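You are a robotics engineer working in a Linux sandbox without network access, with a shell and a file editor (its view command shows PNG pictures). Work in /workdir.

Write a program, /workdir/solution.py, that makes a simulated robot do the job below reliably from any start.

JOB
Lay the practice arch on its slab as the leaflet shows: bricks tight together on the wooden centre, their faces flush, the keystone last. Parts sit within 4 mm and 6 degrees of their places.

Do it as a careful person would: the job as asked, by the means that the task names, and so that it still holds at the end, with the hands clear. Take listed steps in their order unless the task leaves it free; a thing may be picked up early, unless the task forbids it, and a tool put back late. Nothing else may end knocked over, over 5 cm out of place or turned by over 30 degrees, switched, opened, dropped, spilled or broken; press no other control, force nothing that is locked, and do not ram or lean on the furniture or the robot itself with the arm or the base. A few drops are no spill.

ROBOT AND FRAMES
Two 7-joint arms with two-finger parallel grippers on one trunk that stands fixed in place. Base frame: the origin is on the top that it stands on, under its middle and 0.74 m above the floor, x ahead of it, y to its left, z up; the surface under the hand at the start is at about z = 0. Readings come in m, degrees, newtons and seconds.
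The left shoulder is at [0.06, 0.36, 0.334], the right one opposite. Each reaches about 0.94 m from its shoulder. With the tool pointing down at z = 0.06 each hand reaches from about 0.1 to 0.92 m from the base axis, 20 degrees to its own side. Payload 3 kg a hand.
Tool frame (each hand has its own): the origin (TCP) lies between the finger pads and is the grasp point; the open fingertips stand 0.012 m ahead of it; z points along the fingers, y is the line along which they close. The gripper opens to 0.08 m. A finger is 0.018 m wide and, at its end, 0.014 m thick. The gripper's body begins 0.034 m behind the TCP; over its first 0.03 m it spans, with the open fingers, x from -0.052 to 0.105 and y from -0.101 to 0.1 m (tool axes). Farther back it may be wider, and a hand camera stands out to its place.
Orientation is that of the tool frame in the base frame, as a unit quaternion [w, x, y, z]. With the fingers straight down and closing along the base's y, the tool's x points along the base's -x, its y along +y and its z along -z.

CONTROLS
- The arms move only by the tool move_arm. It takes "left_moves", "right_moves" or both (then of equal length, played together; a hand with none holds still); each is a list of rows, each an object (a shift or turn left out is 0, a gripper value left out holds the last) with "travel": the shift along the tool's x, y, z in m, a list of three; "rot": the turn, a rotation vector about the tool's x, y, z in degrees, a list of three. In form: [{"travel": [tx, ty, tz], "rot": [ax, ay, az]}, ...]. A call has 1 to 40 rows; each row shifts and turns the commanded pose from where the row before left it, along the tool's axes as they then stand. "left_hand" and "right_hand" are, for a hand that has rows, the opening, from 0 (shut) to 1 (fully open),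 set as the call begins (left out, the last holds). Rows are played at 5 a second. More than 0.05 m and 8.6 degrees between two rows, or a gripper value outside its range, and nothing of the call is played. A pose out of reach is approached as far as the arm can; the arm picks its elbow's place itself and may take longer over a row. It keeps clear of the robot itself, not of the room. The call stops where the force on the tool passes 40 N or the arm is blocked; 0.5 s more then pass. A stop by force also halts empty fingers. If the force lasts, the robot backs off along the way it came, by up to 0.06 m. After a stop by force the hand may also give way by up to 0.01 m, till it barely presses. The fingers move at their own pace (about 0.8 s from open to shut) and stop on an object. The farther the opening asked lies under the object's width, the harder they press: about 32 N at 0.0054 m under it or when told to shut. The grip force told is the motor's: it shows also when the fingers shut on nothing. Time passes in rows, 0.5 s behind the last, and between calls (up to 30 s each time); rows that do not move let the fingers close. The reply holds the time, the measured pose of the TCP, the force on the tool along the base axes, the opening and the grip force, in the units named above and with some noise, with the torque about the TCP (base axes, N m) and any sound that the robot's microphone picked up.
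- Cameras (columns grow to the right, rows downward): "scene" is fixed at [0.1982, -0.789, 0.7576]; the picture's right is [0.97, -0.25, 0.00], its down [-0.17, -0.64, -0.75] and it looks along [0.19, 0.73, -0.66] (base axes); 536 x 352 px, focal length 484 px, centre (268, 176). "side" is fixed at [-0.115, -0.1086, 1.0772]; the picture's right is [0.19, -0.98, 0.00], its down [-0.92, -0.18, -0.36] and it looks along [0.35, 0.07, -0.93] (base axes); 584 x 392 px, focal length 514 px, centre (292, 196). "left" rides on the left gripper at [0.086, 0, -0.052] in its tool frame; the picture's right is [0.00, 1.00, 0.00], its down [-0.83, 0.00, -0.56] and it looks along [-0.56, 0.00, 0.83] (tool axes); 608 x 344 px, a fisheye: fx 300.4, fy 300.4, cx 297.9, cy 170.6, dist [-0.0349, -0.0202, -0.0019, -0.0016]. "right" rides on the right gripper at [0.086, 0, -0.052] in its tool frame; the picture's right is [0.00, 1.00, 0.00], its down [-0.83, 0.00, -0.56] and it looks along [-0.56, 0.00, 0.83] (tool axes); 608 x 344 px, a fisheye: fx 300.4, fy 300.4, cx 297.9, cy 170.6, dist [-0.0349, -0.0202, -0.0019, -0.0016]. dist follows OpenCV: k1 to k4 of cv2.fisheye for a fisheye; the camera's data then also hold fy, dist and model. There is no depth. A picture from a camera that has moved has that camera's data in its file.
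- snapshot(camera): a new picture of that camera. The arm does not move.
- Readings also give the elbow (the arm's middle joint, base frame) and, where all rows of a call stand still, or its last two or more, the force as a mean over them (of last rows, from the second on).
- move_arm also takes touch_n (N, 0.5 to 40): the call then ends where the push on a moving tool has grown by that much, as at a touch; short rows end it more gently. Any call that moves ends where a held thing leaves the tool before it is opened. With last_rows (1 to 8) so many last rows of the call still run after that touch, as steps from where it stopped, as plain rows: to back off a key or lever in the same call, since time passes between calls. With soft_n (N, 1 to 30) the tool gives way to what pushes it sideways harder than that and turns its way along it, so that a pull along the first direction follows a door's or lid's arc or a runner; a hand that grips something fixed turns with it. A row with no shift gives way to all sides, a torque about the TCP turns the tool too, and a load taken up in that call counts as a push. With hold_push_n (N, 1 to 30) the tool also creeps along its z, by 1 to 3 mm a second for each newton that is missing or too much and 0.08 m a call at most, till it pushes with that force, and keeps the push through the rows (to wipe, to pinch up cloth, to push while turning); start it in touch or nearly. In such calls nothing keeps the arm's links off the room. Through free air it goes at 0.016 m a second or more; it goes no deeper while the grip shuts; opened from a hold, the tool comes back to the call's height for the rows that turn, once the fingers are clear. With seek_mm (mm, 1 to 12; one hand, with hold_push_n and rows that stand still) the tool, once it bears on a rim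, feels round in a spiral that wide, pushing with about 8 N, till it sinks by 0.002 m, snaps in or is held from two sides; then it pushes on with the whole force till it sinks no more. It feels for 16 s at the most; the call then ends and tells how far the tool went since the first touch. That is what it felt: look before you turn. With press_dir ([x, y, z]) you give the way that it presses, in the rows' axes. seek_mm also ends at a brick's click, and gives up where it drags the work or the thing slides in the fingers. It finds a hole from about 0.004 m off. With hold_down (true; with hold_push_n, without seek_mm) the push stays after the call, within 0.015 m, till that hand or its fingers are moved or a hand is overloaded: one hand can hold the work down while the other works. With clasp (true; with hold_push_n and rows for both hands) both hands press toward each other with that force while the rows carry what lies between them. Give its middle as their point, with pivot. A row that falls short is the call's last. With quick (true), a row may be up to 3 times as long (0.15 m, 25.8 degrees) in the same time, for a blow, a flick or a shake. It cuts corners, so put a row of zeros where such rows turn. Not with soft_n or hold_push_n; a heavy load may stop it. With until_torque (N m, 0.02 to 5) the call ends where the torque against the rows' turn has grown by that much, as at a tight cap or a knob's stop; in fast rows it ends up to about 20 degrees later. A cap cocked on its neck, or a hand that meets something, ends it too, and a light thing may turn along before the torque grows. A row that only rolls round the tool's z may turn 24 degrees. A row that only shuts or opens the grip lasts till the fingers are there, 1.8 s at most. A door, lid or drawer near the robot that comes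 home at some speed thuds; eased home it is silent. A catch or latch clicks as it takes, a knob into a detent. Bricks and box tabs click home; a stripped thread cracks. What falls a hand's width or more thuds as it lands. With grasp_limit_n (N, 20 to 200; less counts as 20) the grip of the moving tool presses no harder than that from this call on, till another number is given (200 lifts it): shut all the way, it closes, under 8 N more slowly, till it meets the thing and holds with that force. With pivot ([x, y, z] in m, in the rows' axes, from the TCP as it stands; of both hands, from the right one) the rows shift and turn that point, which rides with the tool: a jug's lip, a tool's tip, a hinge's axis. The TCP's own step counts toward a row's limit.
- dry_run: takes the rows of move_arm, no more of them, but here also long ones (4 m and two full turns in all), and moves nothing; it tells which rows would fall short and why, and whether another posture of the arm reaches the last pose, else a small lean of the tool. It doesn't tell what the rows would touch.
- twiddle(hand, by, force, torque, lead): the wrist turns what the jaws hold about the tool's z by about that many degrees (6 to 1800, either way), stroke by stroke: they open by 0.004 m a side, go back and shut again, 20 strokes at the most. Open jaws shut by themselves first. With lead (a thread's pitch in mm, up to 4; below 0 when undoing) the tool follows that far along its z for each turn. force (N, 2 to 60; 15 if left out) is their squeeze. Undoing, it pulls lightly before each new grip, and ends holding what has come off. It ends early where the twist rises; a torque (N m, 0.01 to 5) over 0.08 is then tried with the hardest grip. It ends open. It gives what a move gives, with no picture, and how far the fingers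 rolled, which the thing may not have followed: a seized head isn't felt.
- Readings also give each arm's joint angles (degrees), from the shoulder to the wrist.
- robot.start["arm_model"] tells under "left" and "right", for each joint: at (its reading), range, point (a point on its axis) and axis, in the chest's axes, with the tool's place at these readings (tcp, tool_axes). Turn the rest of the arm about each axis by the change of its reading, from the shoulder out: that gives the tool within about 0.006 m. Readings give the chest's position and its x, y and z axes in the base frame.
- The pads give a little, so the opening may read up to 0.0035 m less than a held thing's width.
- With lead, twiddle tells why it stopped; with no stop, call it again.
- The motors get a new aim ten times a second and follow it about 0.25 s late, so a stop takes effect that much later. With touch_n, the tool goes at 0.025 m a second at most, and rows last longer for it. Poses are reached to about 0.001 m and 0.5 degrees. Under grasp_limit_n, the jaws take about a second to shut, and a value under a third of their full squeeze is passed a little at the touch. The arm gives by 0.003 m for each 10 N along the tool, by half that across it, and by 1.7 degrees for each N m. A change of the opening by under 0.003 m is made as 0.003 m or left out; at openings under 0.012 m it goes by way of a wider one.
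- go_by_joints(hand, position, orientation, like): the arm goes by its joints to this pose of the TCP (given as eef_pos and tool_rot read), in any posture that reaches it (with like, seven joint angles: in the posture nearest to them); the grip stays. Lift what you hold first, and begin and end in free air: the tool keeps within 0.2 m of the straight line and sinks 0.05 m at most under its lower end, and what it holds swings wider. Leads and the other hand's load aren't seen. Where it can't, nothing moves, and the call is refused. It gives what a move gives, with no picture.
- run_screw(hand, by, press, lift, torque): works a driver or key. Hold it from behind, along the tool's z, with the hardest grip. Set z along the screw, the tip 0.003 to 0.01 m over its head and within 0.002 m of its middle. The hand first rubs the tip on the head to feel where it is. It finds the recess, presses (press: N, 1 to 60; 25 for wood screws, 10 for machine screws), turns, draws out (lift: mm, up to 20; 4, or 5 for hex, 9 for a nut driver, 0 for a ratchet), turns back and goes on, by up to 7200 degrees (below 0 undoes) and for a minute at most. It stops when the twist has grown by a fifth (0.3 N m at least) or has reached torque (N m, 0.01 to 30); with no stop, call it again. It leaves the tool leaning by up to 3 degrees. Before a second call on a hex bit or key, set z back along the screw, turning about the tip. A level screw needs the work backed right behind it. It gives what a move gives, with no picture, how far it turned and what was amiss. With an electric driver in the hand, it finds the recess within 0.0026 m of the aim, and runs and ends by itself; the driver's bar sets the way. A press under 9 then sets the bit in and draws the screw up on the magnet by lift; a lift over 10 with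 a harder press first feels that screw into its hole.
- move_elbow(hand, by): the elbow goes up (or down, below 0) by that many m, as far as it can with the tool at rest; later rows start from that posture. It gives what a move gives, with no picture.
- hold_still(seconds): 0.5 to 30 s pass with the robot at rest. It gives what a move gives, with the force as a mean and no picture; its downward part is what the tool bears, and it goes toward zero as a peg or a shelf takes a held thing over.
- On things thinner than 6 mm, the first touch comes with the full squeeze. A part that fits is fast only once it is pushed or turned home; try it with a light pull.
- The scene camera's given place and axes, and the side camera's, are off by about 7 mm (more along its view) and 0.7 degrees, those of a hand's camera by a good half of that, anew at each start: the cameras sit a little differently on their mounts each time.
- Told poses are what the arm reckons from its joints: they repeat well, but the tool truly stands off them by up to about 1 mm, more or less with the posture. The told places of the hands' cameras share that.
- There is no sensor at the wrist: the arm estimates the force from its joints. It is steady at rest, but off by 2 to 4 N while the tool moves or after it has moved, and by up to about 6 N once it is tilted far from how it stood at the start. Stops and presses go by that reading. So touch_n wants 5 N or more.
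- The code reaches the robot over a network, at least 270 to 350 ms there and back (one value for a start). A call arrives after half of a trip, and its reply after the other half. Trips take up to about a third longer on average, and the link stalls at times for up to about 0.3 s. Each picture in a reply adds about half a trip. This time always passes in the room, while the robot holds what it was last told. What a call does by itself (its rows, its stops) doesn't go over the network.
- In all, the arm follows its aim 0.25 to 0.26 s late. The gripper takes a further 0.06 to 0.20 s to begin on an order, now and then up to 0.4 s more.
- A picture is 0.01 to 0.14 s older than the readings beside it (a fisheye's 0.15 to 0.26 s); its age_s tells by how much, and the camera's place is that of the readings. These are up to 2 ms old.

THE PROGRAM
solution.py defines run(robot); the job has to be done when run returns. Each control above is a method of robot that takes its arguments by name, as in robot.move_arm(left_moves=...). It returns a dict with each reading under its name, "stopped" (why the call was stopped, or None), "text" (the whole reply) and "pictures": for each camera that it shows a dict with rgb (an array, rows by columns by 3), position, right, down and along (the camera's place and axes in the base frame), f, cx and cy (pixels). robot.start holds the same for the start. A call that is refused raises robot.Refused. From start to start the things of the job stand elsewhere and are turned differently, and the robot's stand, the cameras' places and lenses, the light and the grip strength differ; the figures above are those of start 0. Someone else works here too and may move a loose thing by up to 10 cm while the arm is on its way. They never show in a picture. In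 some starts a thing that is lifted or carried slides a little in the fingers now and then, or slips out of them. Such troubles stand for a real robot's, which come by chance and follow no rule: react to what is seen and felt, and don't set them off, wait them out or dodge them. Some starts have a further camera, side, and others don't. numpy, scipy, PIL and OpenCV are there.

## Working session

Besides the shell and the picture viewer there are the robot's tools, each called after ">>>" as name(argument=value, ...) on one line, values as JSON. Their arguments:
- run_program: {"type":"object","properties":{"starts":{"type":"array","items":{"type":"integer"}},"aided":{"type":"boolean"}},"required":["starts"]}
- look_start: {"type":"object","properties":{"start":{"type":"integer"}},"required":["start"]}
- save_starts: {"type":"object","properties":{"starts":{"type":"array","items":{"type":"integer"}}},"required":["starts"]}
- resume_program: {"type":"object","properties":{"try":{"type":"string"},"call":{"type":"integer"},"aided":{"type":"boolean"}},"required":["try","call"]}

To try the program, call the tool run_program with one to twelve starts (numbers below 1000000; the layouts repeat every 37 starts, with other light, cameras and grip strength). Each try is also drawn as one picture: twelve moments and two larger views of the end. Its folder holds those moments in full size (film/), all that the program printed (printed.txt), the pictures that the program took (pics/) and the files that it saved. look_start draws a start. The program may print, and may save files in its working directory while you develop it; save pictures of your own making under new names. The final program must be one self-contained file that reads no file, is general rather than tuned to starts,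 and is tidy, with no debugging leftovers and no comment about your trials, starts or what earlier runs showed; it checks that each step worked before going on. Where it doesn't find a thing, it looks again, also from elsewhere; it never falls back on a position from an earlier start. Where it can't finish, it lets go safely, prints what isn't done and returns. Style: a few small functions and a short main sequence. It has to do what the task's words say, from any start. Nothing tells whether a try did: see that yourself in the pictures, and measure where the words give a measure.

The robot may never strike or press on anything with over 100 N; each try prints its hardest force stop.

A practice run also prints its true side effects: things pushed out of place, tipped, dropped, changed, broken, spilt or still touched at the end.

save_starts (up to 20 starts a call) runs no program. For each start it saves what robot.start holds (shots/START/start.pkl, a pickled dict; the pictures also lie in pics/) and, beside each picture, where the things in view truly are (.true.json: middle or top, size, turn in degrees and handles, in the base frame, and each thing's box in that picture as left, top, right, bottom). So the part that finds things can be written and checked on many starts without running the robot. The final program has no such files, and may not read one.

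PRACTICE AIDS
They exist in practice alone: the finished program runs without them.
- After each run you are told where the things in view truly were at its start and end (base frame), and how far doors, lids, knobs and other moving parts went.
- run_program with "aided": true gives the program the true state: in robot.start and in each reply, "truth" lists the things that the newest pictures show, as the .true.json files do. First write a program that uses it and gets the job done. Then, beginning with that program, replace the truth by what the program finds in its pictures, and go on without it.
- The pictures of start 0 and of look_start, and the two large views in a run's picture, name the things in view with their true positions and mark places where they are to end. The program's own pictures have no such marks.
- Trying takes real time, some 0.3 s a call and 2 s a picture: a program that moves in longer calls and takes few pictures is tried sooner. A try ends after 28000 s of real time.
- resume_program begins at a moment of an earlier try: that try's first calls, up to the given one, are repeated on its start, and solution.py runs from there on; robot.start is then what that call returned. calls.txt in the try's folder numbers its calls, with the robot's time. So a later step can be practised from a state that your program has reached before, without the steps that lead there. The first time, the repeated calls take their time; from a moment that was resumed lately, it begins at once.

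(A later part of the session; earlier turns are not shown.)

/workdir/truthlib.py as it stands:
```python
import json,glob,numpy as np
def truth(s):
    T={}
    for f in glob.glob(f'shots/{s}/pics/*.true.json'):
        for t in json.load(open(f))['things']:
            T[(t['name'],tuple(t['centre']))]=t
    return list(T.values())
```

```bash
cd /workdir && cat build.sh && wc -l src/* && cat src/a_geometry.py
```

```text
cd /workdir; cat src/[a-y]_*.py src/zz_debug.txt > solution.py; python -c "import ast;ast.parse(open('solution.py').read())" && wc -l solution.py
  199 src/a_geometry.py
  220 src/b_vision.py
  104 src/c_arm.py
   77 src/d_plan.py
  148 src/e_job.py
  104 src/zz_debug.txt
  852 total
"""Lays the practice arch on its slab: centre, piers, skewbacks, bricks in pairs, keystone.

Things are modelled as convex solids and located by fitting their edges to pictures from the
hand cameras. Lengths are in metres, angles in degrees, poses are 4 x 4 matrices.
"""
import functools
import heapq
import itertools
from collections import namedtuple

import cv2
import numpy as np
from numpy.linalg import inv, norm
from scipy.linalg import block_diag
from scipy.ndimage import maximum_filter
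from scipy.spatial import ConvexHull
from scipy.spatial.transform import Rotation

MM = 0.001


# ---------------------------------------------------------------- poses and shapes

def frame(x=0.0, y=0.0, z=0.0, yaw=0.0, pitch=0.0, roll=0.0):
    pose = np.eye(4)
    pose[:3, :3] = Rotation.from_euler("ZYX", [yaw, pitch, roll], degrees=True).as_matrix()
    pose[:3, 3] = x, y, z
    return pose


def apply(pose, points):
    return points @ pose[:3, :3].T + pose[:3, 3]


def nudged(pose, step):
    """The pose after a shift and a turn (radians), both along its own axes."""
    change = frame(*step[:3])
    change[:3, :3] = Rotation.from_rotvec(step[3:]).as_matrix()
    return pose @ change


def step_to(pose, other):
    """The step with which nudged() leads from one pose to the other."""
    change = inv(pose) @ other
    return np.r_[change[:3, 3], Rotation.from_matrix(change[:3, :3]).as_rotvec()]


def apart(pose, other):
    """Distance and angle between two poses."""
    step = step_to(pose, other)
    return norm(step[:3]), np.degrees(norm(step[3:]))


def unit(vectors):
    return vectors / (norm(vectors, axis=-1, keepdims=True) + 1e-12)


def prism(outline, y0, y1):
    return np.array([(x, y, z) for y in (y0, y1) for x, z in outline]) * MM


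def block(x0, x1, y0, y1, z0, z1):
    return prism([(x0, z0), (x1, z0), (x1, z1), (x0, z1)], y0, y1)


def ring(x, radius, z, count=16):
    angle = np.arange(count) * 2 * np.pi / count
    return np.c_[x + radius * np.cos(angle), radius * np.sin(angle), np.full(count, z)] * MM


class Shape:
    """Convex solids with points along their edges, each with its direction and two face normals."""

    def __init__(self, solids, rims=(), spacing=3 * MM):
        self.corners, self.planes, edges = np.vstack(solids), [], []
        for corners in solids:
            hull = ConvexHull(corners)
            self.planes.append(np.unique(hull.equations.round(7), axis=0))
            for i, k in np.ndindex(hull.neighbors.shape):
                j = hull.neighbors[i, k]
                first, second = hull.equations[[i, j], :3]
                if j > i and first @ second < 1 - 1e-6:
                    edges.append((*corners[np.delete(hull.simplices[i], k)], first, second))
        for rim, normal in rims:
            edges += [(a, b, normal, normal) for a, b in zip(rim, np.roll(rim, 1, 0))]
        samples = []
        for a, b, first, second in edges:
            count = max(1, round(norm(b - a) / spacing))
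            samples += [(a + (b - a) * (i + 0.5) / count, unit(b - a), first, second) for i in range(count)]
        self.points, self.along, self.first, self.second = np.array(samples).transpose(1, 0, 2)
        bend = (self.first * self.second).sum(1)
        self.rim = bend > 1 - 1e-9
        self.rounded = (bend > 0.9) & ~self.rim
        self.probes = np.vstack([self.points, self.corners, *(corners.mean(0) for corners in solids)])
        self.middle = (self.corners.min(0) + self.corners.max(0)) / 2
        self.radius = norm(self.corners - self.middle, axis=1).max()

    def distance(self, points):
        """A lower bound of the distance to the nearest of the points; negative if one is inside."""
        points = points[norm(points - self.middle, axis=1) < self.radius + 0.03]
        return min((points @ p[:, :3].T + p[:, 3]).max(1).min(initial=0.03) for p in self.planes)

    def hides(self, points, eye):
        hidden = np.zeros(len(points), bool)
        for planes in self.planes:
            rate = (eye - points) @ planes[:, :3].T + 1e-15
            reach = -(points @ planes[:, :3].T + planes[:, 3] + 0.4 * MM) / rate
            hidden |= np.where(rate < 0, reach, 0).max(1, initial=0) < np.where(rate > 0, reach, 1).min(1, initial=1)
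        return hidden


def brick_shape(outline, hole=False):
    top = max(z for _, z in outline)
    rims = [(ring(19, 6, top), (0, 0, 1)), (ring(19, 6, 0), (0, 0, -1))] if hole else []
    return Shape([prism(outline, -22.85, 22.85)], rims)


def slab_shape():
    solids = [block(-171.5, 171.5, -54.7, 54.7, 0, 26)]
    for s in (1, -1):
        solids += [block(s * 161, s * 166.6, -20, 20, 26, 82.5), block(-59.8, 59.8, s * 26.5, s * 31, 26, 32.8),
                   np.vstack([ring(s * 140, 5.1, 26), ring(s * 140, 5.1, 84.5), ring(s * 140, 3.4, 89)])]
    return Shape(solids, spacing=4 * MM)


@functools.cache
def finger_shape(width_mm):
    outlines = [(0, 12), (14, 12), (16, -8), (0, -8)], [(0, -8), (16, -8), (27, -26), (27, -36), (0, -36)]
    return Shape([np.array([(x, s * (width_mm / 2 + y), z) for x in (-10.5, 10.5) for y, z in outline]) * MM
                  for s in (1, -1) for outline in outlines])


HAND = Shape([
    prism([(-19, -34), (19, -34), (32, -90), (32, -112), (-32, -112), (-32, -90)], -102, 102),
    block(-52, -20, -18, 18, -85, -45),
    prism([(78, -43), (108, -43), (108, -78), (25, -110), (25, -90)], -13, 13),
    block(-40, 40, 0, 90, -150, -110),
    np.vstack([ring(0, 47, -100, 10), ring(0, 47, -260, 10)]),
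], spacing=5 * MM)
CAMERA = frame(0.086, 0, -0.052, pitch=-34) @ frame(yaw=90)
DOWN = frame(pitch=180)

WEDGE = 90 / 7
CROWN = [(115.8 * np.sin(a), 115.8 * np.cos(a) - 48) for a in np.radians(WEDGE * np.arange(-2.5, 3))]
SHAPES = {
    "slab": slab_shape(),
    "leaflet": Shape([prism([(-96, 4), (53, 266), (54, 265), (-95, 3)], -210, 210)], spacing=8 * MM),
    "stand": Shape([prism([(-98, 0), (53, 267), (100, 0)], -211, 211)], spacing=8 * MM),
    "centre": brick_shape([(-80.15, 0), (80.15, 0), (-80.15, 35.1), (80.15, 35.1)] + CROWN),
    "pier": brick_shape([(-38.8, 0), (38.8, 0), (38.8, 34), (-38.8, 34)], hole=True),
    "skewback": brick_shape([(-38.6, 0), (38.6, 0), (38.6, 38.5), (0, 38.5)], hole=True),
    "brick": brick_shape([(-12.8, 0), (12.8, 0), (19.05, 55), (-19.05, 55)]),
    "keystone": brick_shape([(-12.8, 0), (12.8, 0), (20.85, 71), (-20.85, 71)]),
}
TWO_WAY = ("slab", "centre", "brick", "keystone")  # the same after half a turn about the vertical
HUES = {  # log(red / green), log(green / blue)
    "slab": (0.04, 0.07), "leaflet": (0.04, 0.08), "centre": (0.28, 0.38), "pier": (0.2, 0.21),
    "skewback": (0.18, 0.33), "brick": (0.65, 0.32), "keystone": (0.04, 0.08),
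}


def voussoir(number):
    return frame(z=-0.022, pitch=number * WEDGE) @ frame(z=0.1152)


STEPS = [  # the leaflet's steps: a kind of part and its places in the slab's frame
    ("centre", [frame(z=0.026)]),
    ("pier", [frame(yaw=yaw) @ frame(0.121, 0, 0.026) for yaw in (0, 180)]),
    ("skewback", [frame(yaw=yaw) @ frame(0.121, 0, 0.060) for yaw in (0, 180)]),
    *(("brick", [voussoir(number), voussoir(-number)]) for number in (3, 2, 1)),
    ("keystone", [voussoir(0)]),
]


class Thing:
    def __init__(self, kind, pose):
        self.kind, self.shape, self.pose = kind, SHAPES[kind], pose
        self.riders = []
        self.place = None

    @property
    def middle(self):
        return apply(self.pose, self.shape.middle)

    def move_to(self, pose):
        for rider in self.riders:
            rider.pose = pose @ inv(self.pose) @ rider.pose
        self.pose = pose


def clearance(shape, pose, things):
    """How near a shape at that pose comes to the things, up to 3 cm; negative if they overlap."""
    gaps = [0.03]
    for thing in things:
        if norm(apply(pose, shape.middle) - thing.middle) < shape.radius + thing.shape.radius + 0.03:
            into = inv(thing.pose) @ pose
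            gaps.append(thing.shape.distance(apply(into, shape.probes)))
            gaps.append(shape.distance(apply(inv(into), thing.shape.probes)))
    return min(gaps)
```

```bash
cd /workdir && cat src/b_vision.py
```

```text
# ---------------------------------------------------------------- seeing

class View:
    """One picture of a hand camera. The mount is that camera's correction, shared by its views."""

    def __init__(self, picture, mount, width):
        self.lens, self.mount = picture, mount
        self.told = frame(*picture["position"])
        self.told[:3, :3] = Rotation.from_matrix(np.c_[picture["right"], picture["down"], picture["along"]]).as_matrix()
        self.image = cv2.GaussianBlur(picture["rgb"].astype(np.float32), (0, 0), 0.6)
        self.tool, self.fingers = self.told @ inv(CAMERA), finger_shape(round(width / MM))

    @property
    def pose(self):
        return nudged(self.told, self.mount)

    def project(self, points):
        """Pixels of the points, and which of them lie in the picture."""
        local = apply(inv(self.pose), points)
        angle = np.arctan2(norm(local[..., :2], axis=-1), local[..., 2])
        bent = angle * np.polyval([*self.lens["dist"][::-1], 1], np.minimum(angle, 1.2) ** 2)
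        pixels = unit(local[..., :2]) * (self.lens["f"] * bent)[..., None] + (self.lens["cx"], self.lens["cy"])
        inside = (angle < 0.98) & ((pixels > 4) & (pixels < np.array(self.image.shape[1::-1]) - 5)).all(-1)
        return pixels, inside

    def sample(self, pixels):
        return cv2.remap(self.image, pixels.astype(np.float32), None, cv2.INTER_CUBIC, borderMode=cv2.BORDER_REPLICATE)

    def open_to(self, points, things):
        """Which of the points neither the fingers nor the things hide."""
        eye, hidden = self.pose[:3, 3], np.zeros(len(points), bool)
        rays = unit(points - eye)
        for shape, pose in [(self.fingers, self.tool)] + [(t.shape, t.pose) for t in things]:
            near = norm(np.cross(apply(pose, shape.middle) - eye, rays), axis=1) < shape.radius
            if near.any():
                back = inv(pose)
                hidden[near] |= shape.hides(apply(back, points[near]), apply(back, eye))
        return ~hidden


Edges = namedtuple("Edges", "points slope offset weight worth")


def find_edges(view, thing, scene, reach):
    """Looks within reach pixels of the thing's visible edges for edges in the picture."""
    shape, eye = thing.shape, view.pose[:3, 3]
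    sight = unit(apply(inv(thing.pose), eye) - shape.points)
    low, high = np.sort([(shape.first * sight).sum(1), (shape.second * sight).sum(1)], axis=0)
    points = apply(thing.pose, shape.points)
    pixels, shown = view.project(points)
    shown &= np.where(shape.rounded, low * high < 0, (high > 0.1) & ((low < 0) | (low > 0.1)))
    shown &= (points[:, 2] > 2 * MM) | (thing.kind != "slab")
    shown[shown] = view.open_to(points[shown], [thing] + [t for t in scene if t is not thing])
    if not shown.any():
        return Edges(np.zeros((0, 3)), np.zeros((0, 3)), *np.zeros((3, 0)))
    points, pixels = points[shown], pixels[shown]
    rates = (view.project(points[:, None] + np.eye(3) * 1e-5)[0] - pixels[:, None]) / 1e-5
    along = unit(np.einsum("nk,nki->ni", shape.along[shown] @ thing.pose[:3, :3].T, rates))
    across = along[:, ::-1] * (1, -1)
    steps = np.arange(-reach - 1, reach + 1.01, 0.25)
    line = pixels[:, None] + across[:, None] * steps[:, None]
    before, middle, after = (view.sample(line + k * along[:, None]) for k in (-1.2, 0, 1.2))
    profile = (before + middle + after) / 3
    contrast = norm(profile[:, 4:] - profile[:, :-4], axis=2)
    lengthwise = norm(after - before, axis=2)[:, 3:-3] / 2.4
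    left, here, right, steps = contrast[:, :-2], contrast[:, 1:-1], contrast[:, 2:], steps[3:-3]
    strength = (here - 2 * lengthwise) / (0.05 * profile[:, 3:-3].mean(2) + 4)
    strength = np.clip(strength, 0, 2) * ((here > left) & (here >= right))
    best = np.arange(len(points)), (strength * np.exp(-1.5 * (steps / reach) ** 2)).argmax(1)
    peak = 0.125 * (left - right)[best] / np.minimum((left - 2 * here + right)[best], -1e-6)
    worth = np.where(shape.rim[shown], 4, np.where(points[:, 2] < 2 * MM, 0.5, 1))
    return Edges(points, np.einsum("ni,nki->nk", across, rates), steps[best[1]] + np.clip(peak, -0.2, 0.2),
                 worth * np.minimum(strength[best], 1), worth)


def pull(edges, pose):
    """How the edges move across themselves in the picture as the pose is nudged."""
    slope = edges.slope @ pose[:3, :3]
    return np.c_[slope, np.cross(apply(inv(pose), edges.points), slope)]


def leeway(axes, shifts, turns):
    """A way to let things move in a fit: by so many mm along and degrees about the given axes."""
    def steps(thing):
        own = thing.pose[:3, :3].T @ axes[:3, :3]
        ways = block_diag(own * shifts * MM, own * np.radians(turns))
        ways[:3, 3:] = np.cross(thing.shape.middle, ways[3:, 3:], axisb=0, axisc=0)
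        return ways
    return steps


ON_TABLE = leeway(np.eye(4), (20, 20, 0), (0, 0, 15))


def fit(things, views, scene=(), reaches=(8, 5, 3, 2, 1.5), ways=ON_TABLE, mounts=()):
    """Moves the things, and the cameras on the mounts given, till their edges meet those seen."""
    count, scene = len(things) + len(mounts), {*scene, *things}
    moves = [ways(thing) for thing in things] + [np.diag([0.005] * 3 + [0.007] * 3)] * len(mounts)
    total = np.zeros(6 * count)
    for reach in reaches:
        rows, found = [], []
        for view, (i, thing) in itertools.product(views, enumerate(things)):
            for edges in (find_edges(view, part, scene, reach) for part in [thing, *thing.riders]):
                row = np.zeros((len(edges.points), count, 6))
                row[:, i] = pull(edges, thing.pose) @ moves[i]
                for j, mount in enumerate(mounts, len(things)):
                    if mount is view.mount:
                        row[:, j] = -pull(edges, view.pose) @ moves[j]
                rows.append(row.reshape(-1, 6 * count))
                found.append((edges.offset, edges.weight))
        rows, (offsets, weights), step = np.vstack(rows), np.hstack(found), np.zeros(6 * count)
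        for softness in (2, 1, 0.5, 0.25, 0.2, 0.2):
            weighted = rows.T * weights / (1 + ((offsets - rows @ step) / (softness * reach)) ** 2)
            step = np.linalg.solve(weighted @ rows + np.eye(6 * count) * reach, weighted @ offsets - total)
        total += step
        steps = [move @ part for move, part in zip(moves, step.reshape(-1, 6))]
        for thing, change in zip(things, steps):
            thing.move_to(nudged(thing.pose, change))
        for mount, change in zip(mounts, steps[len(things):]):
            mount += change


def agreement(thing, views, scene=(), blur=0.8):
    """The share of the thing's visible edges that the pictures bear out."""
    found = total = 0
    for view in views:
        edges = find_edges(view, thing, scene, 2 * blur)
        found += edges.weight @ np.exp(-0.5 * (edges.offset / blur) ** 2)
        total += edges.worth.sum()
    return found / (total + 10)


class EdgeMap:
    """Edges of several views laid over each other on level planes, where only true ones coincide."""

    def __init__(self, views, low, high, cell=3 * MM):
        self.views, self.cell, self.planes = views, cell, {}
        self.grid = np.stack(np.meshgrid(*(np.arange(a, b, cell) for a, b in zip(low, high)), indexing="ij"), -1)

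    def plane(self, level):
        """Edge directions at that height, with doubled angles so that opposite gradients add up."""
        if level not in self.planes:
            points = np.dstack([self.grid, np.full(self.grid.shape[:2], level * self.cell)])
            edges, cover = 0, 0.7
            for view in self.views:
                pixels, inside = view.project(points)
                inside[inside] = view.open_to(points[inside], [])
                inside = cv2.erode(inside.astype(np.float32), np.ones((3, 3)))
                inside *= np.clip(0.45 / norm(points - view.pose[:3, 3], axis=2), 0, 1) ** 4
                image = np.log(np.maximum(view.sample(pixels), 0) + 12)
                image = 3 * image - 2 * image.mean(2, keepdims=True)
                rise = ((cv2.Sobel(image, -1, 0, 1) + 1j * cv2.Sobel(image, -1, 1, 0)) ** 2).sum(2)
                edges, cover = edges + inside * rise / (abs(rise) + 0.8), cover + inside
            self.planes[level] = (edges / cover).astype(np.complex64)
        return self.planes[level]

    def search(self, kind, rest):
        """Poses for a thing of that kind that rests in that way, the likeliest first."""
        shape, size = SHAPES[kind], self.grid.shape[:2]
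        points, along = apply(rest, shape.points), shape.along @ rest[:3, :3].T
        upper = np.flatnonzero(upper_edges(shape, rest) & ((abs(along[:, 2]) < 0.3) | (kind == "leaflet")))
        upper = upper[::max(1, len(upper) // 50)]
        levels = np.round(points[upper, 2] / self.cell).astype(int)
        pad = int(2 * shape.radius / self.cell)
        planes = {level: np.pad(self.plane(level), pad) for level in set(levels)}
        sweep = 180 if kind in TWO_WAY and abs(rest[2, 2]) > 0.99 else 360
        span = 30 if kind == "leaflet" else sweep / 2  # a leaflet faces the robot
        peaks = []
        for yaw in np.arange(-span, span, min(10, np.degrees(1.5 * self.cell / shape.radius))):
            turn = frame(yaw=yaw)
            shifts = np.round(apply(turn, points[upper])[:, :2] / self.cell).astype(int) + pad
            phases = -(unit(apply(turn, along[upper])[:, :2]) @ (1, -1j)).astype(np.complex64) ** 2
            score = sum(planes[level][i:i + size[0], j:j + size[1]] * phase
                        for level, (i, j), phase in zip(levels, shifts, phases)).real / len(upper)
            tops = (score == maximum_filter(score, 7)) & (score > 0.12)
            peaks += [(s, *place, yaw) for s, place in zip(score[tops], self.grid[tops])]
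        tried = np.zeros((0, 3))
        for _, x, y, yaw in sorted(peaks, reverse=True)[:1500]:
            turned = abs((tried[:, 2] - yaw + sweep / 2) % sweep - sweep / 2)
            if not ((norm(tried[:, :2] - (x, y), axis=1) < 4 * self.cell) & (turned < 25)).any():
                tried = np.vstack([tried, (x, y, yaw)])
                yield Thing(kind, frame(x, y, 0, yaw) @ rest)


def upper_edges(shape, pose):
    return (np.maximum(shape.first @ pose[2, :3], shape.second @ pose[2, :3]) > 0.45) & ~shape.rounded


def hue_error(thing, views, scene=()):
    """How far the thing's upper side is from showing the hue of its kind."""
    points = thing.shape.points[upper_edges(thing.shape, thing.pose)][::3]
    points = apply(thing.pose, 0.8 * points + 0.2 * points.mean(0))
    colours = []
    for view in views:
        pixels, shown = view.project(points)
        shown &= view.open_to(points, [t for t in scene if t is not thing])
        colours.append(view.sample(pixels[None])[0][shown])
    colours = np.log(np.maximum(np.vstack(colours), 0) + 5)
    return norm(np.median(-np.diff(colours), axis=0) - HUES[thing.kind]) if len(colours) > 5 else 1


def detect(wanted, edge_map, scene, rests=lambda kind: [np.eye(4)], least=0.45, reaches=(5, 3, 2, 1.5), blur=0.8):
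    """Finds as many as it can of the wanted kinds (a list, with repeats) beside the known scene."""
    views, rated, found, wanted = edge_map.views, [], [], list(wanted)
    for kind in dict.fromkeys(wanted):
        for rest in rests(kind):
            fresh = (t for t in edge_map.search(kind, rest)
                     if clearance(t.shape, t.pose, scene) > -6 * MM and hue_error(t, views, scene) < 0.25)
            for thing in itertools.islice(fresh, 8 + 3 * wanted.count(kind)):
                fit([thing], views, scene, reaches)
                rated.append((agreement(thing, views, scene, blur) - 0.5 * hue_error(thing, views, scene), thing))
    for rating, thing in sorted(rated, key=lambda entry: -entry[0]):
        free = clearance(thing.shape, thing.pose, [*scene, *found]) > -3 * MM
        if rating > least and thing.kind in wanted and free and all(norm(t.middle - thing.middle) > 0.02 for t in found):
            wanted.remove(thing.kind)
            found.append(thing)
    detect.rated = rated
    return found
```

```bash
cd /workdir && cat src/c_arm.py src/d_plan.py
```

```text
# ---------------------------------------------------------------- moving

class Trouble(Exception):
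    """A step did not go as meant."""


class Arm:
    def __init__(self, robot, name):
        self.robot, self.name, self.side = robot, name, 1 if name == "left" else -1
        self.shoulder = np.array([0.06, 0.36 * self.side, 0.334])
        self.mount, self.load, self.parked = np.zeros(6), None, False
        self.read(robot.start)

    def read(self, reply):
        self.pose = frame(*reply[f"{self.name}_eef_pos"])
        self.pose[:3, :3] = Rotation.from_quat(np.roll(reply[f"{self.name}_tool_rot"], -1)).as_matrix()
        self.width, self.stopped = reply[f"{self.name}_width"], reply.get("stopped")
        if self.load:
            self.load.pose = self.pose @ inv(self.grasp)

    def rows(self, path, stride, turn):
        rows, here = [], self.pose
        for goal in path:
            distance, angle = apart(here, goal)
            count = int(max(distance / stride, angle / turn)) + 1
            shift, spin = (goal - here)[:3, 3] / count, step_to(here, goal)[3:] / count
            for _ in range(count):
                step = np.r_[shift @ here[:3, :3], spin]
                rows.append({"travel": step[:3].tolist(), "rot": np.degrees(spin).tolist()})
                here = nudged(here, step)
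        return rows

    def move(self, *path, stride=0.045, **options):
        """Follows the poses; tells whether it came to the end without being stopped."""
        rows, self.parked = self.rows(path, stride, 8), False
        for first in range(0, len(rows), 40):
            self.read(self.robot.move_arm(**{f"{self.name}_moves": rows[first:first + 40]}, **options))
            if self.stopped:
                return False
        return apart(self.pose, path[-1])[0] < 0.01

    def feel(self, goal, force=8):
        """Goes slowly to the goal, unless it touches something."""
        return self.move(goal, stride=5 * MM, touch_n=force)

    def grip(self, width):
        still = [{"travel": [0, 0, 0]}] * 3
        self.read(self.robot.move_arm(**{f"{self.name}_moves": still, f"{self.name}_hand": min(1, width / 0.08)}))

    def reaches(self, path):
        return "every row is in reach" in self.robot.dry_run(**{f"{self.name}_moves": self.rows(path, 1, 90)})["text"]

    def look(self):
        self.read(self.robot.hold_still(seconds=0.5))
        view = View(self.robot.snapshot(camera=self.name)["pictures"][self.name], self.mount, self.width)
        self.pose = view.tool
        if self.load:
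            self.load.pose = self.pose @ inv(self.grasp)
        return view

    def polar(self, pose):
        """The pose as radius, bearing and height about the shoulder, the wrist's roll, and the tool's lean."""
        x, y, z = pose[:3, 3] - self.shoulder
        turn = Rotation.from_matrix(pose[:3, :3] @ DOWN[:3, :3])
        bearing, yaw = np.arctan2(y, x), 2 * np.arctan2(*turn.as_quat()[2:])
        roll = (np.degrees(self.side * (yaw - bearing)) + 225) % 360 - 225
        return np.r_[np.hypot(x, y), bearing, z, roll, (Rotation.from_rotvec([0, 0, -yaw]) * turn).as_rotvec()[:2]]

    def cartesian(self, radius, bearing, z, roll, *lean):
        place = self.shoulder + (radius * np.cos(bearing), radius * np.sin(bearing), z)
        return nudged(frame(*place, yaw=self.side * roll + np.degrees(bearing)), [0, 0, 0, *lean, 0]) @ DOWN

    def sweep(self, start, end):
        """Poses from start to end that lead round the shoulder and keep the wrist off its stops."""
        first, last = self.polar(start), self.polar(end)
        count = int(max(abs(last - first) / (0.15, 0.35, 0.15, 40, 0.5, 0.5))) + 1
        return [self.cartesian(*coordinates) for coordinates in np.linspace(first, last, count + 1)]

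    def strain(self, pose):
        """A rough cost of reaching the pose: 0 where the arm is at ease, over 10 out of reach."""
        wrist = apply(pose, np.array([0, 0, -0.21])) - self.shoulder
        _, _, _, roll, *lean = self.polar(pose)
        near, far = (0.36 - norm(wrist[:2])) / 0.035, (norm(wrist) - 0.66) / 0.05
        return sum(max(0, excess) ** 2 for excess in (near, far, (abs(roll + 45) - 115) / 14, norm(lean) / 0.6))

    def rest_pose(self):
        return self.cartesian(0.38, self.side * 1.0, 0.05, -45, 0, 0)


def raised(pose, height):
    return frame(z=max(0, height - pose[2, 3])) @ pose


def route(arm, start, end, scene, carried=None):
    """Three legs (up, across, down) at the lowest height at which hand and load pass over everything."""
    bodies = [(HAND, np.eye(4)), (finger_shape(70), np.eye(4))] + ([carried] if carried else [])
    for height in np.arange(0.12, 0.37, 0.04):
        across = arm.sweep(raised(start, height), raised(end, height))
        poses = [nudged(a, step_to(a, b) * share) for a, b in zip(across, across[1:]) for share in (0.25, 0.5, 0.75, 1)]
        if all(clearance(shape, pose @ offset, scene) > 0.02 for pose in poses for shape, offset in bodies):
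            break
    return [across[:1], across[1:], [end]]


# ---------------------------------------------------------------- planning

Plan = namedtuple("Plan", "arm part grasp goal place")
GRIP_POINTS = {  # x and z of where the pads go, in mm, the best first
    "centre": [(0, 50), (0, 59)], "pier": [(-10, 26), (0, 30), (-22, 30)], "skewback": [(10, 26), (10, 33), (22, 33)],
    "brick": [(0, 40), (0, 49)], "keystone": [(0, 54), (0, 64)],
}
LIFT = {"centre": 0.04, "pier": 0.076, "skewback": 0.045, "brick": 0.062, "keystone": 0.062}  # frees it from its place
STAND_OFF = frame(z=-0.10)


def grasps(kind):
    """Tool poses in a part's frame that hold it by its two flat faces, each with a cost."""
    choices = itertools.product(enumerate(GRIP_POINTS[kind]), range(-32, 33, 8), (0, 8, -8, 15, -15), (0, 180))
    for (rank, (x, z)), pitch, lean, yaw in choices:
        cost = 2.0 * min(rank, 1) + (pitch / 30) ** 2 + abs(lean) * 0.8
        yield cost, frame(x * MM, 0, z * MM, roll=lean) @ frame(pitch=pitch) @ frame(yaw=yaw) @ DOWN


def opening(kind, grasp):
    """How far the fingers open, in mm, to pass the part."""
    span = apply(inv(grasp), SHAPES[kind].points)
    return round(2 * abs(span[span[:, 2] < 0.014, 1]).max() / MM + 8)


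def lifted(kind, pose, placed):
    """The pose of a part that has been drawn out of its place, or lifted off the table."""
    return pose @ frame(z=LIFT[kind]) if placed else frame(z=0.05) @ pose


def crowding(part, pose, grasp, placed, scene):
    """A cost for how narrowly the hand passes things as it takes or leaves the part at that pose."""
    tool, others = pose @ grasp, [t for t in scene if t is not part]
    poses = [tool, tool @ frame(z=-0.03), tool @ frame(z=-0.06), tool @ STAND_OFF, lifted(part.kind, pose, placed) @ grasp]
    body = min(apply(tool, HAND.corners)[:, 2].min(), clearance(HAND, tool, [Thing(part.kind, pose)]),
               *(clearance(HAND, p, others) for p in poses))
    tips = [finger_shape(opening(part.kind, grasp))] + [finger_shape(42)] * placed
    fingers = min(apply(tool, tips[0].corners)[:, 2].min(), *(clearance(s, p, others) for s in tips for p in poses[:3]))
    if min(body - 2 * MM, fingers) < 0:
        return np.inf
    return max(0, 3 - body / 0.005) ** 2 + max(0, 2 - fingers / 0.002) ** 2


def ranked(candidates, scene):
    """The plans that leave room for the hand, the cheapest first."""
    heap = [(cost, number, False, plan) for number, (cost, plan) in enumerate(candidates) if cost < 40]
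    heapq.heapify(heap)
    while heap:
        cost, number, checked, plan = heapq.heappop(heap)
        if checked:
            ranked.cost = cost
            yield plan
            continue
        cost += crowding(plan.part, plan.part.pose, plan.grasp, plan.part.place is not None, scene)
        if cost < 40:
            cost += crowding(plan.part, plan.goal, plan.grasp, plan.place is not None, scene)
        if cost < 40:
            heapq.heappush(heap, (cost, number, True, plan))


def direct_plans(arms, parts, places, slab):
    for arm, part in itertools.product(arms, parts):
        for cost, grasp in grasps(part.kind):
            cost += arm.strain(part.pose @ grasp) + 0.3 * arm.parked
            for place in places:
                goal = slab.pose @ place
                yield cost + arm.strain(goal @ grasp), Plan(arm, part, grasp, goal, place)


def whole_path(plan, scene):
    arm, part, grasp, goal, place = plan
    pick, others = part.pose @ grasp, [t for t in scene if t is not part]
    up, over = lifted(part.kind, part.pose, part.place is not None) @ grasp, lifted(part.kind, goal, place is not None) @ grasp
    return [*sum(route(arm, arm.pose, pick @ STAND_OFF, scene), []), pick, up,
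            *sum(route(arm, up, over, others, (part.shape, inv(grasp))), []), goal @ grasp, goal @ grasp @ STAND_OFF]
```

```bash
cd /workdir && cat src/e_job.py src/zz_debug.txt dev.py
```

```text
# ---------------------------------------------------------------- the job

def travel(arm, end, scene, **options):
    """Takes the hand and its load over everything to the end pose."""
    others = [t for t in scene if t is not arm.load]
    for leg in route(arm, arm.pose, end, others, (arm.load.shape, inv(arm.grasp)) if arm.load else None):
        distance, angle = apart(arm.pose, leg[-1])
        if (distance > 2 * MM or angle > 1) and not arm.move(*leg, **options):
            raise Trouble(f"the {arm.name} arm was held up on its way ({arm.stopped})")


def park(arm, scene):
    if not arm.parked:
        travel(arm, arm.rest_pose(), scene)
        arm.parked = True


def looking(eye, target, yaw):
    """The tool pose at which its camera looks from the eye at the target."""
    along = unit(np.subtract(target, eye))
    down = unit(np.cross(along, frame(yaw=yaw)[:3, 1]))
    camera = frame(*eye)
    camera[:3, :3] = np.c_[np.cross(down, along), down, along]
    return camera @ inv(CAMERA)


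SURVEY = [  # eye, target and yaw for the left hand; the right hand's are their mirror images
    ((0.42, 0.55, 0.45), (0.45, 0.58, 0), 0), ((0.42, 0.55, 0.40), (0.22, 0.62, 0), -130),
    ((0.40, 0.33, 0.45), (0.38, 0.25, 0), -90), ((0.42, 0.12, 0.40), (0.20, 0.10, 0), -170),
    ((0.42, 0.08, 0.45), (0.47, 0.08, 0), -15),
]
TABLE = (-0.1, -1.0), (0.8, 0.8)


def survey(arms):
    """Finds slab, leaflets and parts, and calibrates the hand cameras on them."""
    views, mounts = [], [arm.mount for arm in arms]
    for arm in arms:
        arm.move(raised(arm.pose, 0.38))
    for arm in arms:
        park(arm, [])
    for arm in arms:
        mirror = np.array([1, arm.side, 1])
        for eye, target, yaw in SURVEY:
            travel(arm, looking(eye * mirror, target * mirror, yaw * arm.side), [])
            views.append(arm.look())
        park(arm, [])
    scene = detect(["slab"], EdgeMap(views, *TABLE, cell=5 * MM), [], least=0.4, reaches=(8, 5, 4), blur=2.5)
    fit(scene, views, reaches=(10, 8, 5, 3, 2, 1.5), mounts=mounts)
    leaflets = detect(["leaflet"] * 2, EdgeMap(views, (0.3, -1), (0.9, 1), cell=8 * MM), scene, least=0.6,
                      reaches=(20, 12, 8, 5, 3, 2), blur=1.2)
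    stands = [Thing("stand", leaflet.pose) for leaflet in leaflets]
    scene += detect([kind for kind, places in STEPS for _ in places], EdgeMap(views, *TABLE), scene + stands)
    fit(scene, views, stands, reaches=(2, 1.5, 1.5), mounts=mounts)
    return scene + stands


ROUGHLY_LEVEL = leeway(np.eye(4), (5, 5, 0.7), (0.1, 0.1, 2))


def refit(thing, views, scene, ways=ROUGHLY_LEVEL):
    """Measures the thing anew; tells whether it is about where it was thought to be."""
    before = thing.pose
    fit([thing], views, scene, (8, 5, 3, 2, 1.5), ways)
    rating = agreement(thing, views, scene, blur=1)
    note("refit", thing, before, rating)
    if rating < 0.4:
        thing.move_to(before)
    return rating >= 0.4


def check_load(arm, view, scene):
    """Measures how the part lies in the fingers."""
    if not refit(arm.load, [view], scene, leeway(view.tool, (3, 1, 3), (3, 4, 1))):
        raise Trouble(f"the {arm.load.kind} is not seen in the fingers")
    arm.grasp = inv(arm.load.pose) @ view.tool


def choose(plans, arms, scene):
    """The first plan that the arm can follow from where it is."""
    for plan in itertools.islice(plans, 40):
        for arm in arms:
            if arm is not plan.arm:
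                park(arm, scene)
        if plan.arm.reaches(whole_path(plan, scene)):
            return plan
    return None


def pick(plan, scene):
    arm, part, grasp = plan[:3]
    travel(arm, part.pose @ grasp @ STAND_OFF, scene, **{f"{arm.name}_hand": opening(part.kind, grasp) / 80})
    views = []
    for stand_off in (frame(z=-0.04), frame()):
        views.append(arm.look())
        if not refit(part, views[-1:], scene):
            raise Trouble(f"the {part.kind} is no longer where it was")
        if not arm.feel(part.pose @ grasp @ stand_off):
            raise Trouble(f"the hand touched something on its way to the {part.kind}")
    arm.grip(0)
    arm.load, arm.grasp = part, grasp
    check_load(arm, arm.look(), scene)
    placed, part.place = part.place is not None, None
    if not arm.move(lifted(part.kind, part.pose, placed) @ arm.grasp, stride=0.02):
        raise Trouble(f"the {part.kind} did not come up")


def put(plan, scene):
    arm, part, place, slab = plan.arm, plan.part, plan.place, scene[0]
    travel(arm, lifted(part.kind, plan.goal, True) @ arm.grasp, scene, stride=0.035)
    lift = LIFT[part.kind]
    for height in (lift, 0.012 if part.kind in ("brick", "keystone", "centre") else lift - 0.008, 0.0003):
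        view = arm.look()
        check_load(arm, view, scene)
        if not refit(slab, [view], scene):
            raise Trouble("the slab is no longer where it was")
        note("aim", part, slab.pose @ place)
        arm.feel(slab.pose @ place @ frame(z=height) @ arm.grasp, 10)
    view = arm.look()
    check_load(arm, view, scene)
    refit(slab, [view], scene)
    note("seated", part, slab.pose @ place)
    arm.grip((opening(part.kind, arm.grasp) + 4) * MM)
    arm.load = None
    arm.move(arm.pose @ STAND_OFF, stride=0.025)
    view = arm.look()
    refit(slab, [view], scene)
    refit(part, [view], scene, leeway(part.pose, (2, 2, 1), (2, 3, 2)))
    note("released", part, slab.pose @ place)
    part.place = place
    slab.riders.append(part)


def run(robot):
    arms = [Arm(robot, "left"), Arm(robot, "right")]
    scene = survey(arms)
    for kind, places in STEPS:
        for _ in places:
            loose = [t for t in scene if t.kind == kind and t.place is None]
            free = [p for p in places if not any(t.place is p for t in scene)]
            plan = choose(ranked(direct_plans(arms, loose, free, scene[0]), scene), arms, scene)
            note("plan", plan)
            pick(plan, scene)
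            put(plan, scene)
    for arm in arms:
        park(arm, scene)


# ================= development harness =================
import pickle, traceback, time as _time
_LOG = open("log.txt", "w")
_VIEWS = []
_STATE = {"t": 0, "truth": None, "n": 0}
_NAME = {'arch slab': 'slab', 'arch centre': 'centre', 'pier brick': 'pier', 'skewback': 'skewback', 'arch brick': 'brick', 'keystone': 'keystone'}


def _v(step):
    return "(%.1f %.1f %.1f | %.1f %.1f %.1f)" % (*(step[:3] * 1000), *np.degrees(step[3:]))


def _say(*a):
    print("%6.1f c%d v%d" % (_STATE["t"], _STATE["n"], len(_VIEWS) - 1), *a, file=_LOG, flush=True)


def _mid(thing, pose):
    m = frame(*thing.shape.middle)
    return step_to(pose @ m, thing.pose @ m)


def note(what, *a):
    if what == "refit":
        _say("refit", a[0].kind, _v(_mid(a[0], a[1])), "rating %.2f" % a[2], "z %.1f" % (a[0].pose[2, 3] * 1000))
        _VIEWS[-1].setdefault("fits", []).append((a[0].kind, a[1], a[0].pose, [(r.kind, r.pose) for r in a[0].riders]))
    elif what == "plan":
        p = a[0]
        if p is None:
            _say("PLAN none")
        else:
            _say("PLAN", p.arm.name, p.part.kind, p.part.pose[:3, 3].round(3), "->", p.goal[:3, 3].round(3), "place" if p.place is not None else "table",
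                 "cost %.1f" % getattr(ranked, "cost", -1), "grasp", (p.grasp[:3, 3] * 1000).round(), "lean/pitch", np.degrees(np.arcsin(p.grasp[1::-1, 2])).round())
    elif what in ("aim", "seated", "released", "final"):
        _say(what.upper(), a[0].kind, _v(_mid(a[0], a[1])))
    else:
        _say(what, *a)


class _Proxy:
    def __init__(self, robot):
        self._r, self.start, self.Refused = robot, robot.start, robot.Refused
        self._known = []
        self._watch(robot.start)

    def _watch(self, r):
        T = r.get("truth")
        if T is None:
            return
        T = T["things"] if isinstance(T, dict) else T
        for t in T:
            if t["name"] in _NAME or t["name"] == "leaflet":
                c = np.array(t["centre"])
                same = [k for k in self._known if k["name"] == t["name"] and norm(np.array(k["centre"]) - c) < 0.004]
                if not same:
                    self._known.append(t)
                    if _STATE["n"] > 45:
                        _say("   truth", t["name"], t["centre"], t["yaw"], t["tilt"])

    def __getattr__(self, name):
        def call(**k):
            r = getattr(self._r, name)(**k)
            _STATE["n"] += 1
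            _STATE["t"] = r.get("time") or _STATE["t"]
            if name == "snapshot":
                _VIEWS.append({"hand": k["camera"], "pic": r["pictures"][k["camera"]], "truth": r.get("truth"), "reading": _STATE["last"]})
                self._watch(r)
            elif name == "dry_run":
                if "every row is in reach" not in r["text"]:
                    _say("   dry:", r["text"][:260])
            else:
                _STATE["last"] = {a: b for a, b in r.items() if a not in ("pictures", "truth")}
                h = "left" if "left_moves" in k or k.get("hand") == "left" else "right"
                extra = [x for x in r["text"].split("\n") if "sound" in x or "hear" in x or "thud" in x]
                if r.get("stopped") or extra:
                    _say("   STOP", h, r.get("stopped"), r[h + "_wrist_force"], "w", r[h + "_width"], extra)
                elif name == "move_arm" and ("touch_n" in k or k.get(h + "_hand") == 0):
                    _say("   mv", h, "F", r[h + "_wrist_force"], "w", r[h + "_width"], r[h + "_grasp_force"], "q", np.round(r[h + "_joint angles"]).astype(int), "elbow z", r[h + "_elbow"][2])
            return r
        return call


_run, _Arm, _ARMS = run, Arm, []


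class Arm(_Arm):
    def __init__(self, *a):
        super().__init__(*a)
        _ARMS.append(self)


def run(robot):
    t0 = _time.time()
    proxy = _Proxy(robot)
    try:
        _run(proxy)
    except Exception as e:
        _say("CRASH", traceback.format_exc())
        print("CRASH", repr(e)[:200])
    _say("real", round(_time.time() - t0), "cpu", round(_time.process_time()))
    for v in _VIEWS:
        v["pic"] = {k: (cv2.imencode(".png", x)[1] if k == "rgb" else x) for k, x in v["pic"].items()}
    pickle.dump({"views": _VIEWS, "mounts": {a.name: a.mount for a in _ARMS}}, open("log.pkl", "wb"))
import glob, pickle, time, numpy as np, json, re
src=''.join(open(f).read() for f in sorted(glob.glob('/workdir/src/[a-z]_*.py')))
open('/workdir/built.py','w').write(src)
from built import *
from truthlib import truth
np.set_printoptions(precision=2,suppress=True,linewidth=180)
NAME={'arch slab':'slab','arch centre':'centre','pier brick':'pier','skewback':'skewback','arch brick':'brick','keystone':'keystone','leaflet':'leaflet'}
def true_things(T):
    return [Thing(NAME[t['name']],frame(*t['centre'][:2],0,t['yaw']+(90 if t['name']=='leaflet' else 0))) for t in T if t['name'] in NAME]
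def survey_views(s):
    L=pickle.load(open(f'/workdir/runs/007_start{s}/log.pkl','rb')); M={'left':np.zeros(6),'right':np.zeros(6)}
    return [View(l['pic'],M[l['hand']],.08) for l in L],M,L
def draw(view,things,reach=2,z=3,scene=None):
    im=cv2.resize(view.lens['rgb'][...,::-1],None,fx=z,fy=z,interpolation=cv2.INTER_CUBIC)
    for t in things:
        e=find_edges(view,t,things if scene is None else scene,reach)
        for u,o,w in zip(view.project(e.points)[0],e.offset,e.weight):
            cv2.circle(im,tuple(np.round((u+.5)*z-.5).astype(int)),1,(255,0,0) if w<.2 else (0,255,0) if abs(o)<.6 else (0,0,255),-1)
    return im
def yaw_of(T): return np.degrees(np.arctan2(T[1,0],T[0,0]))
```

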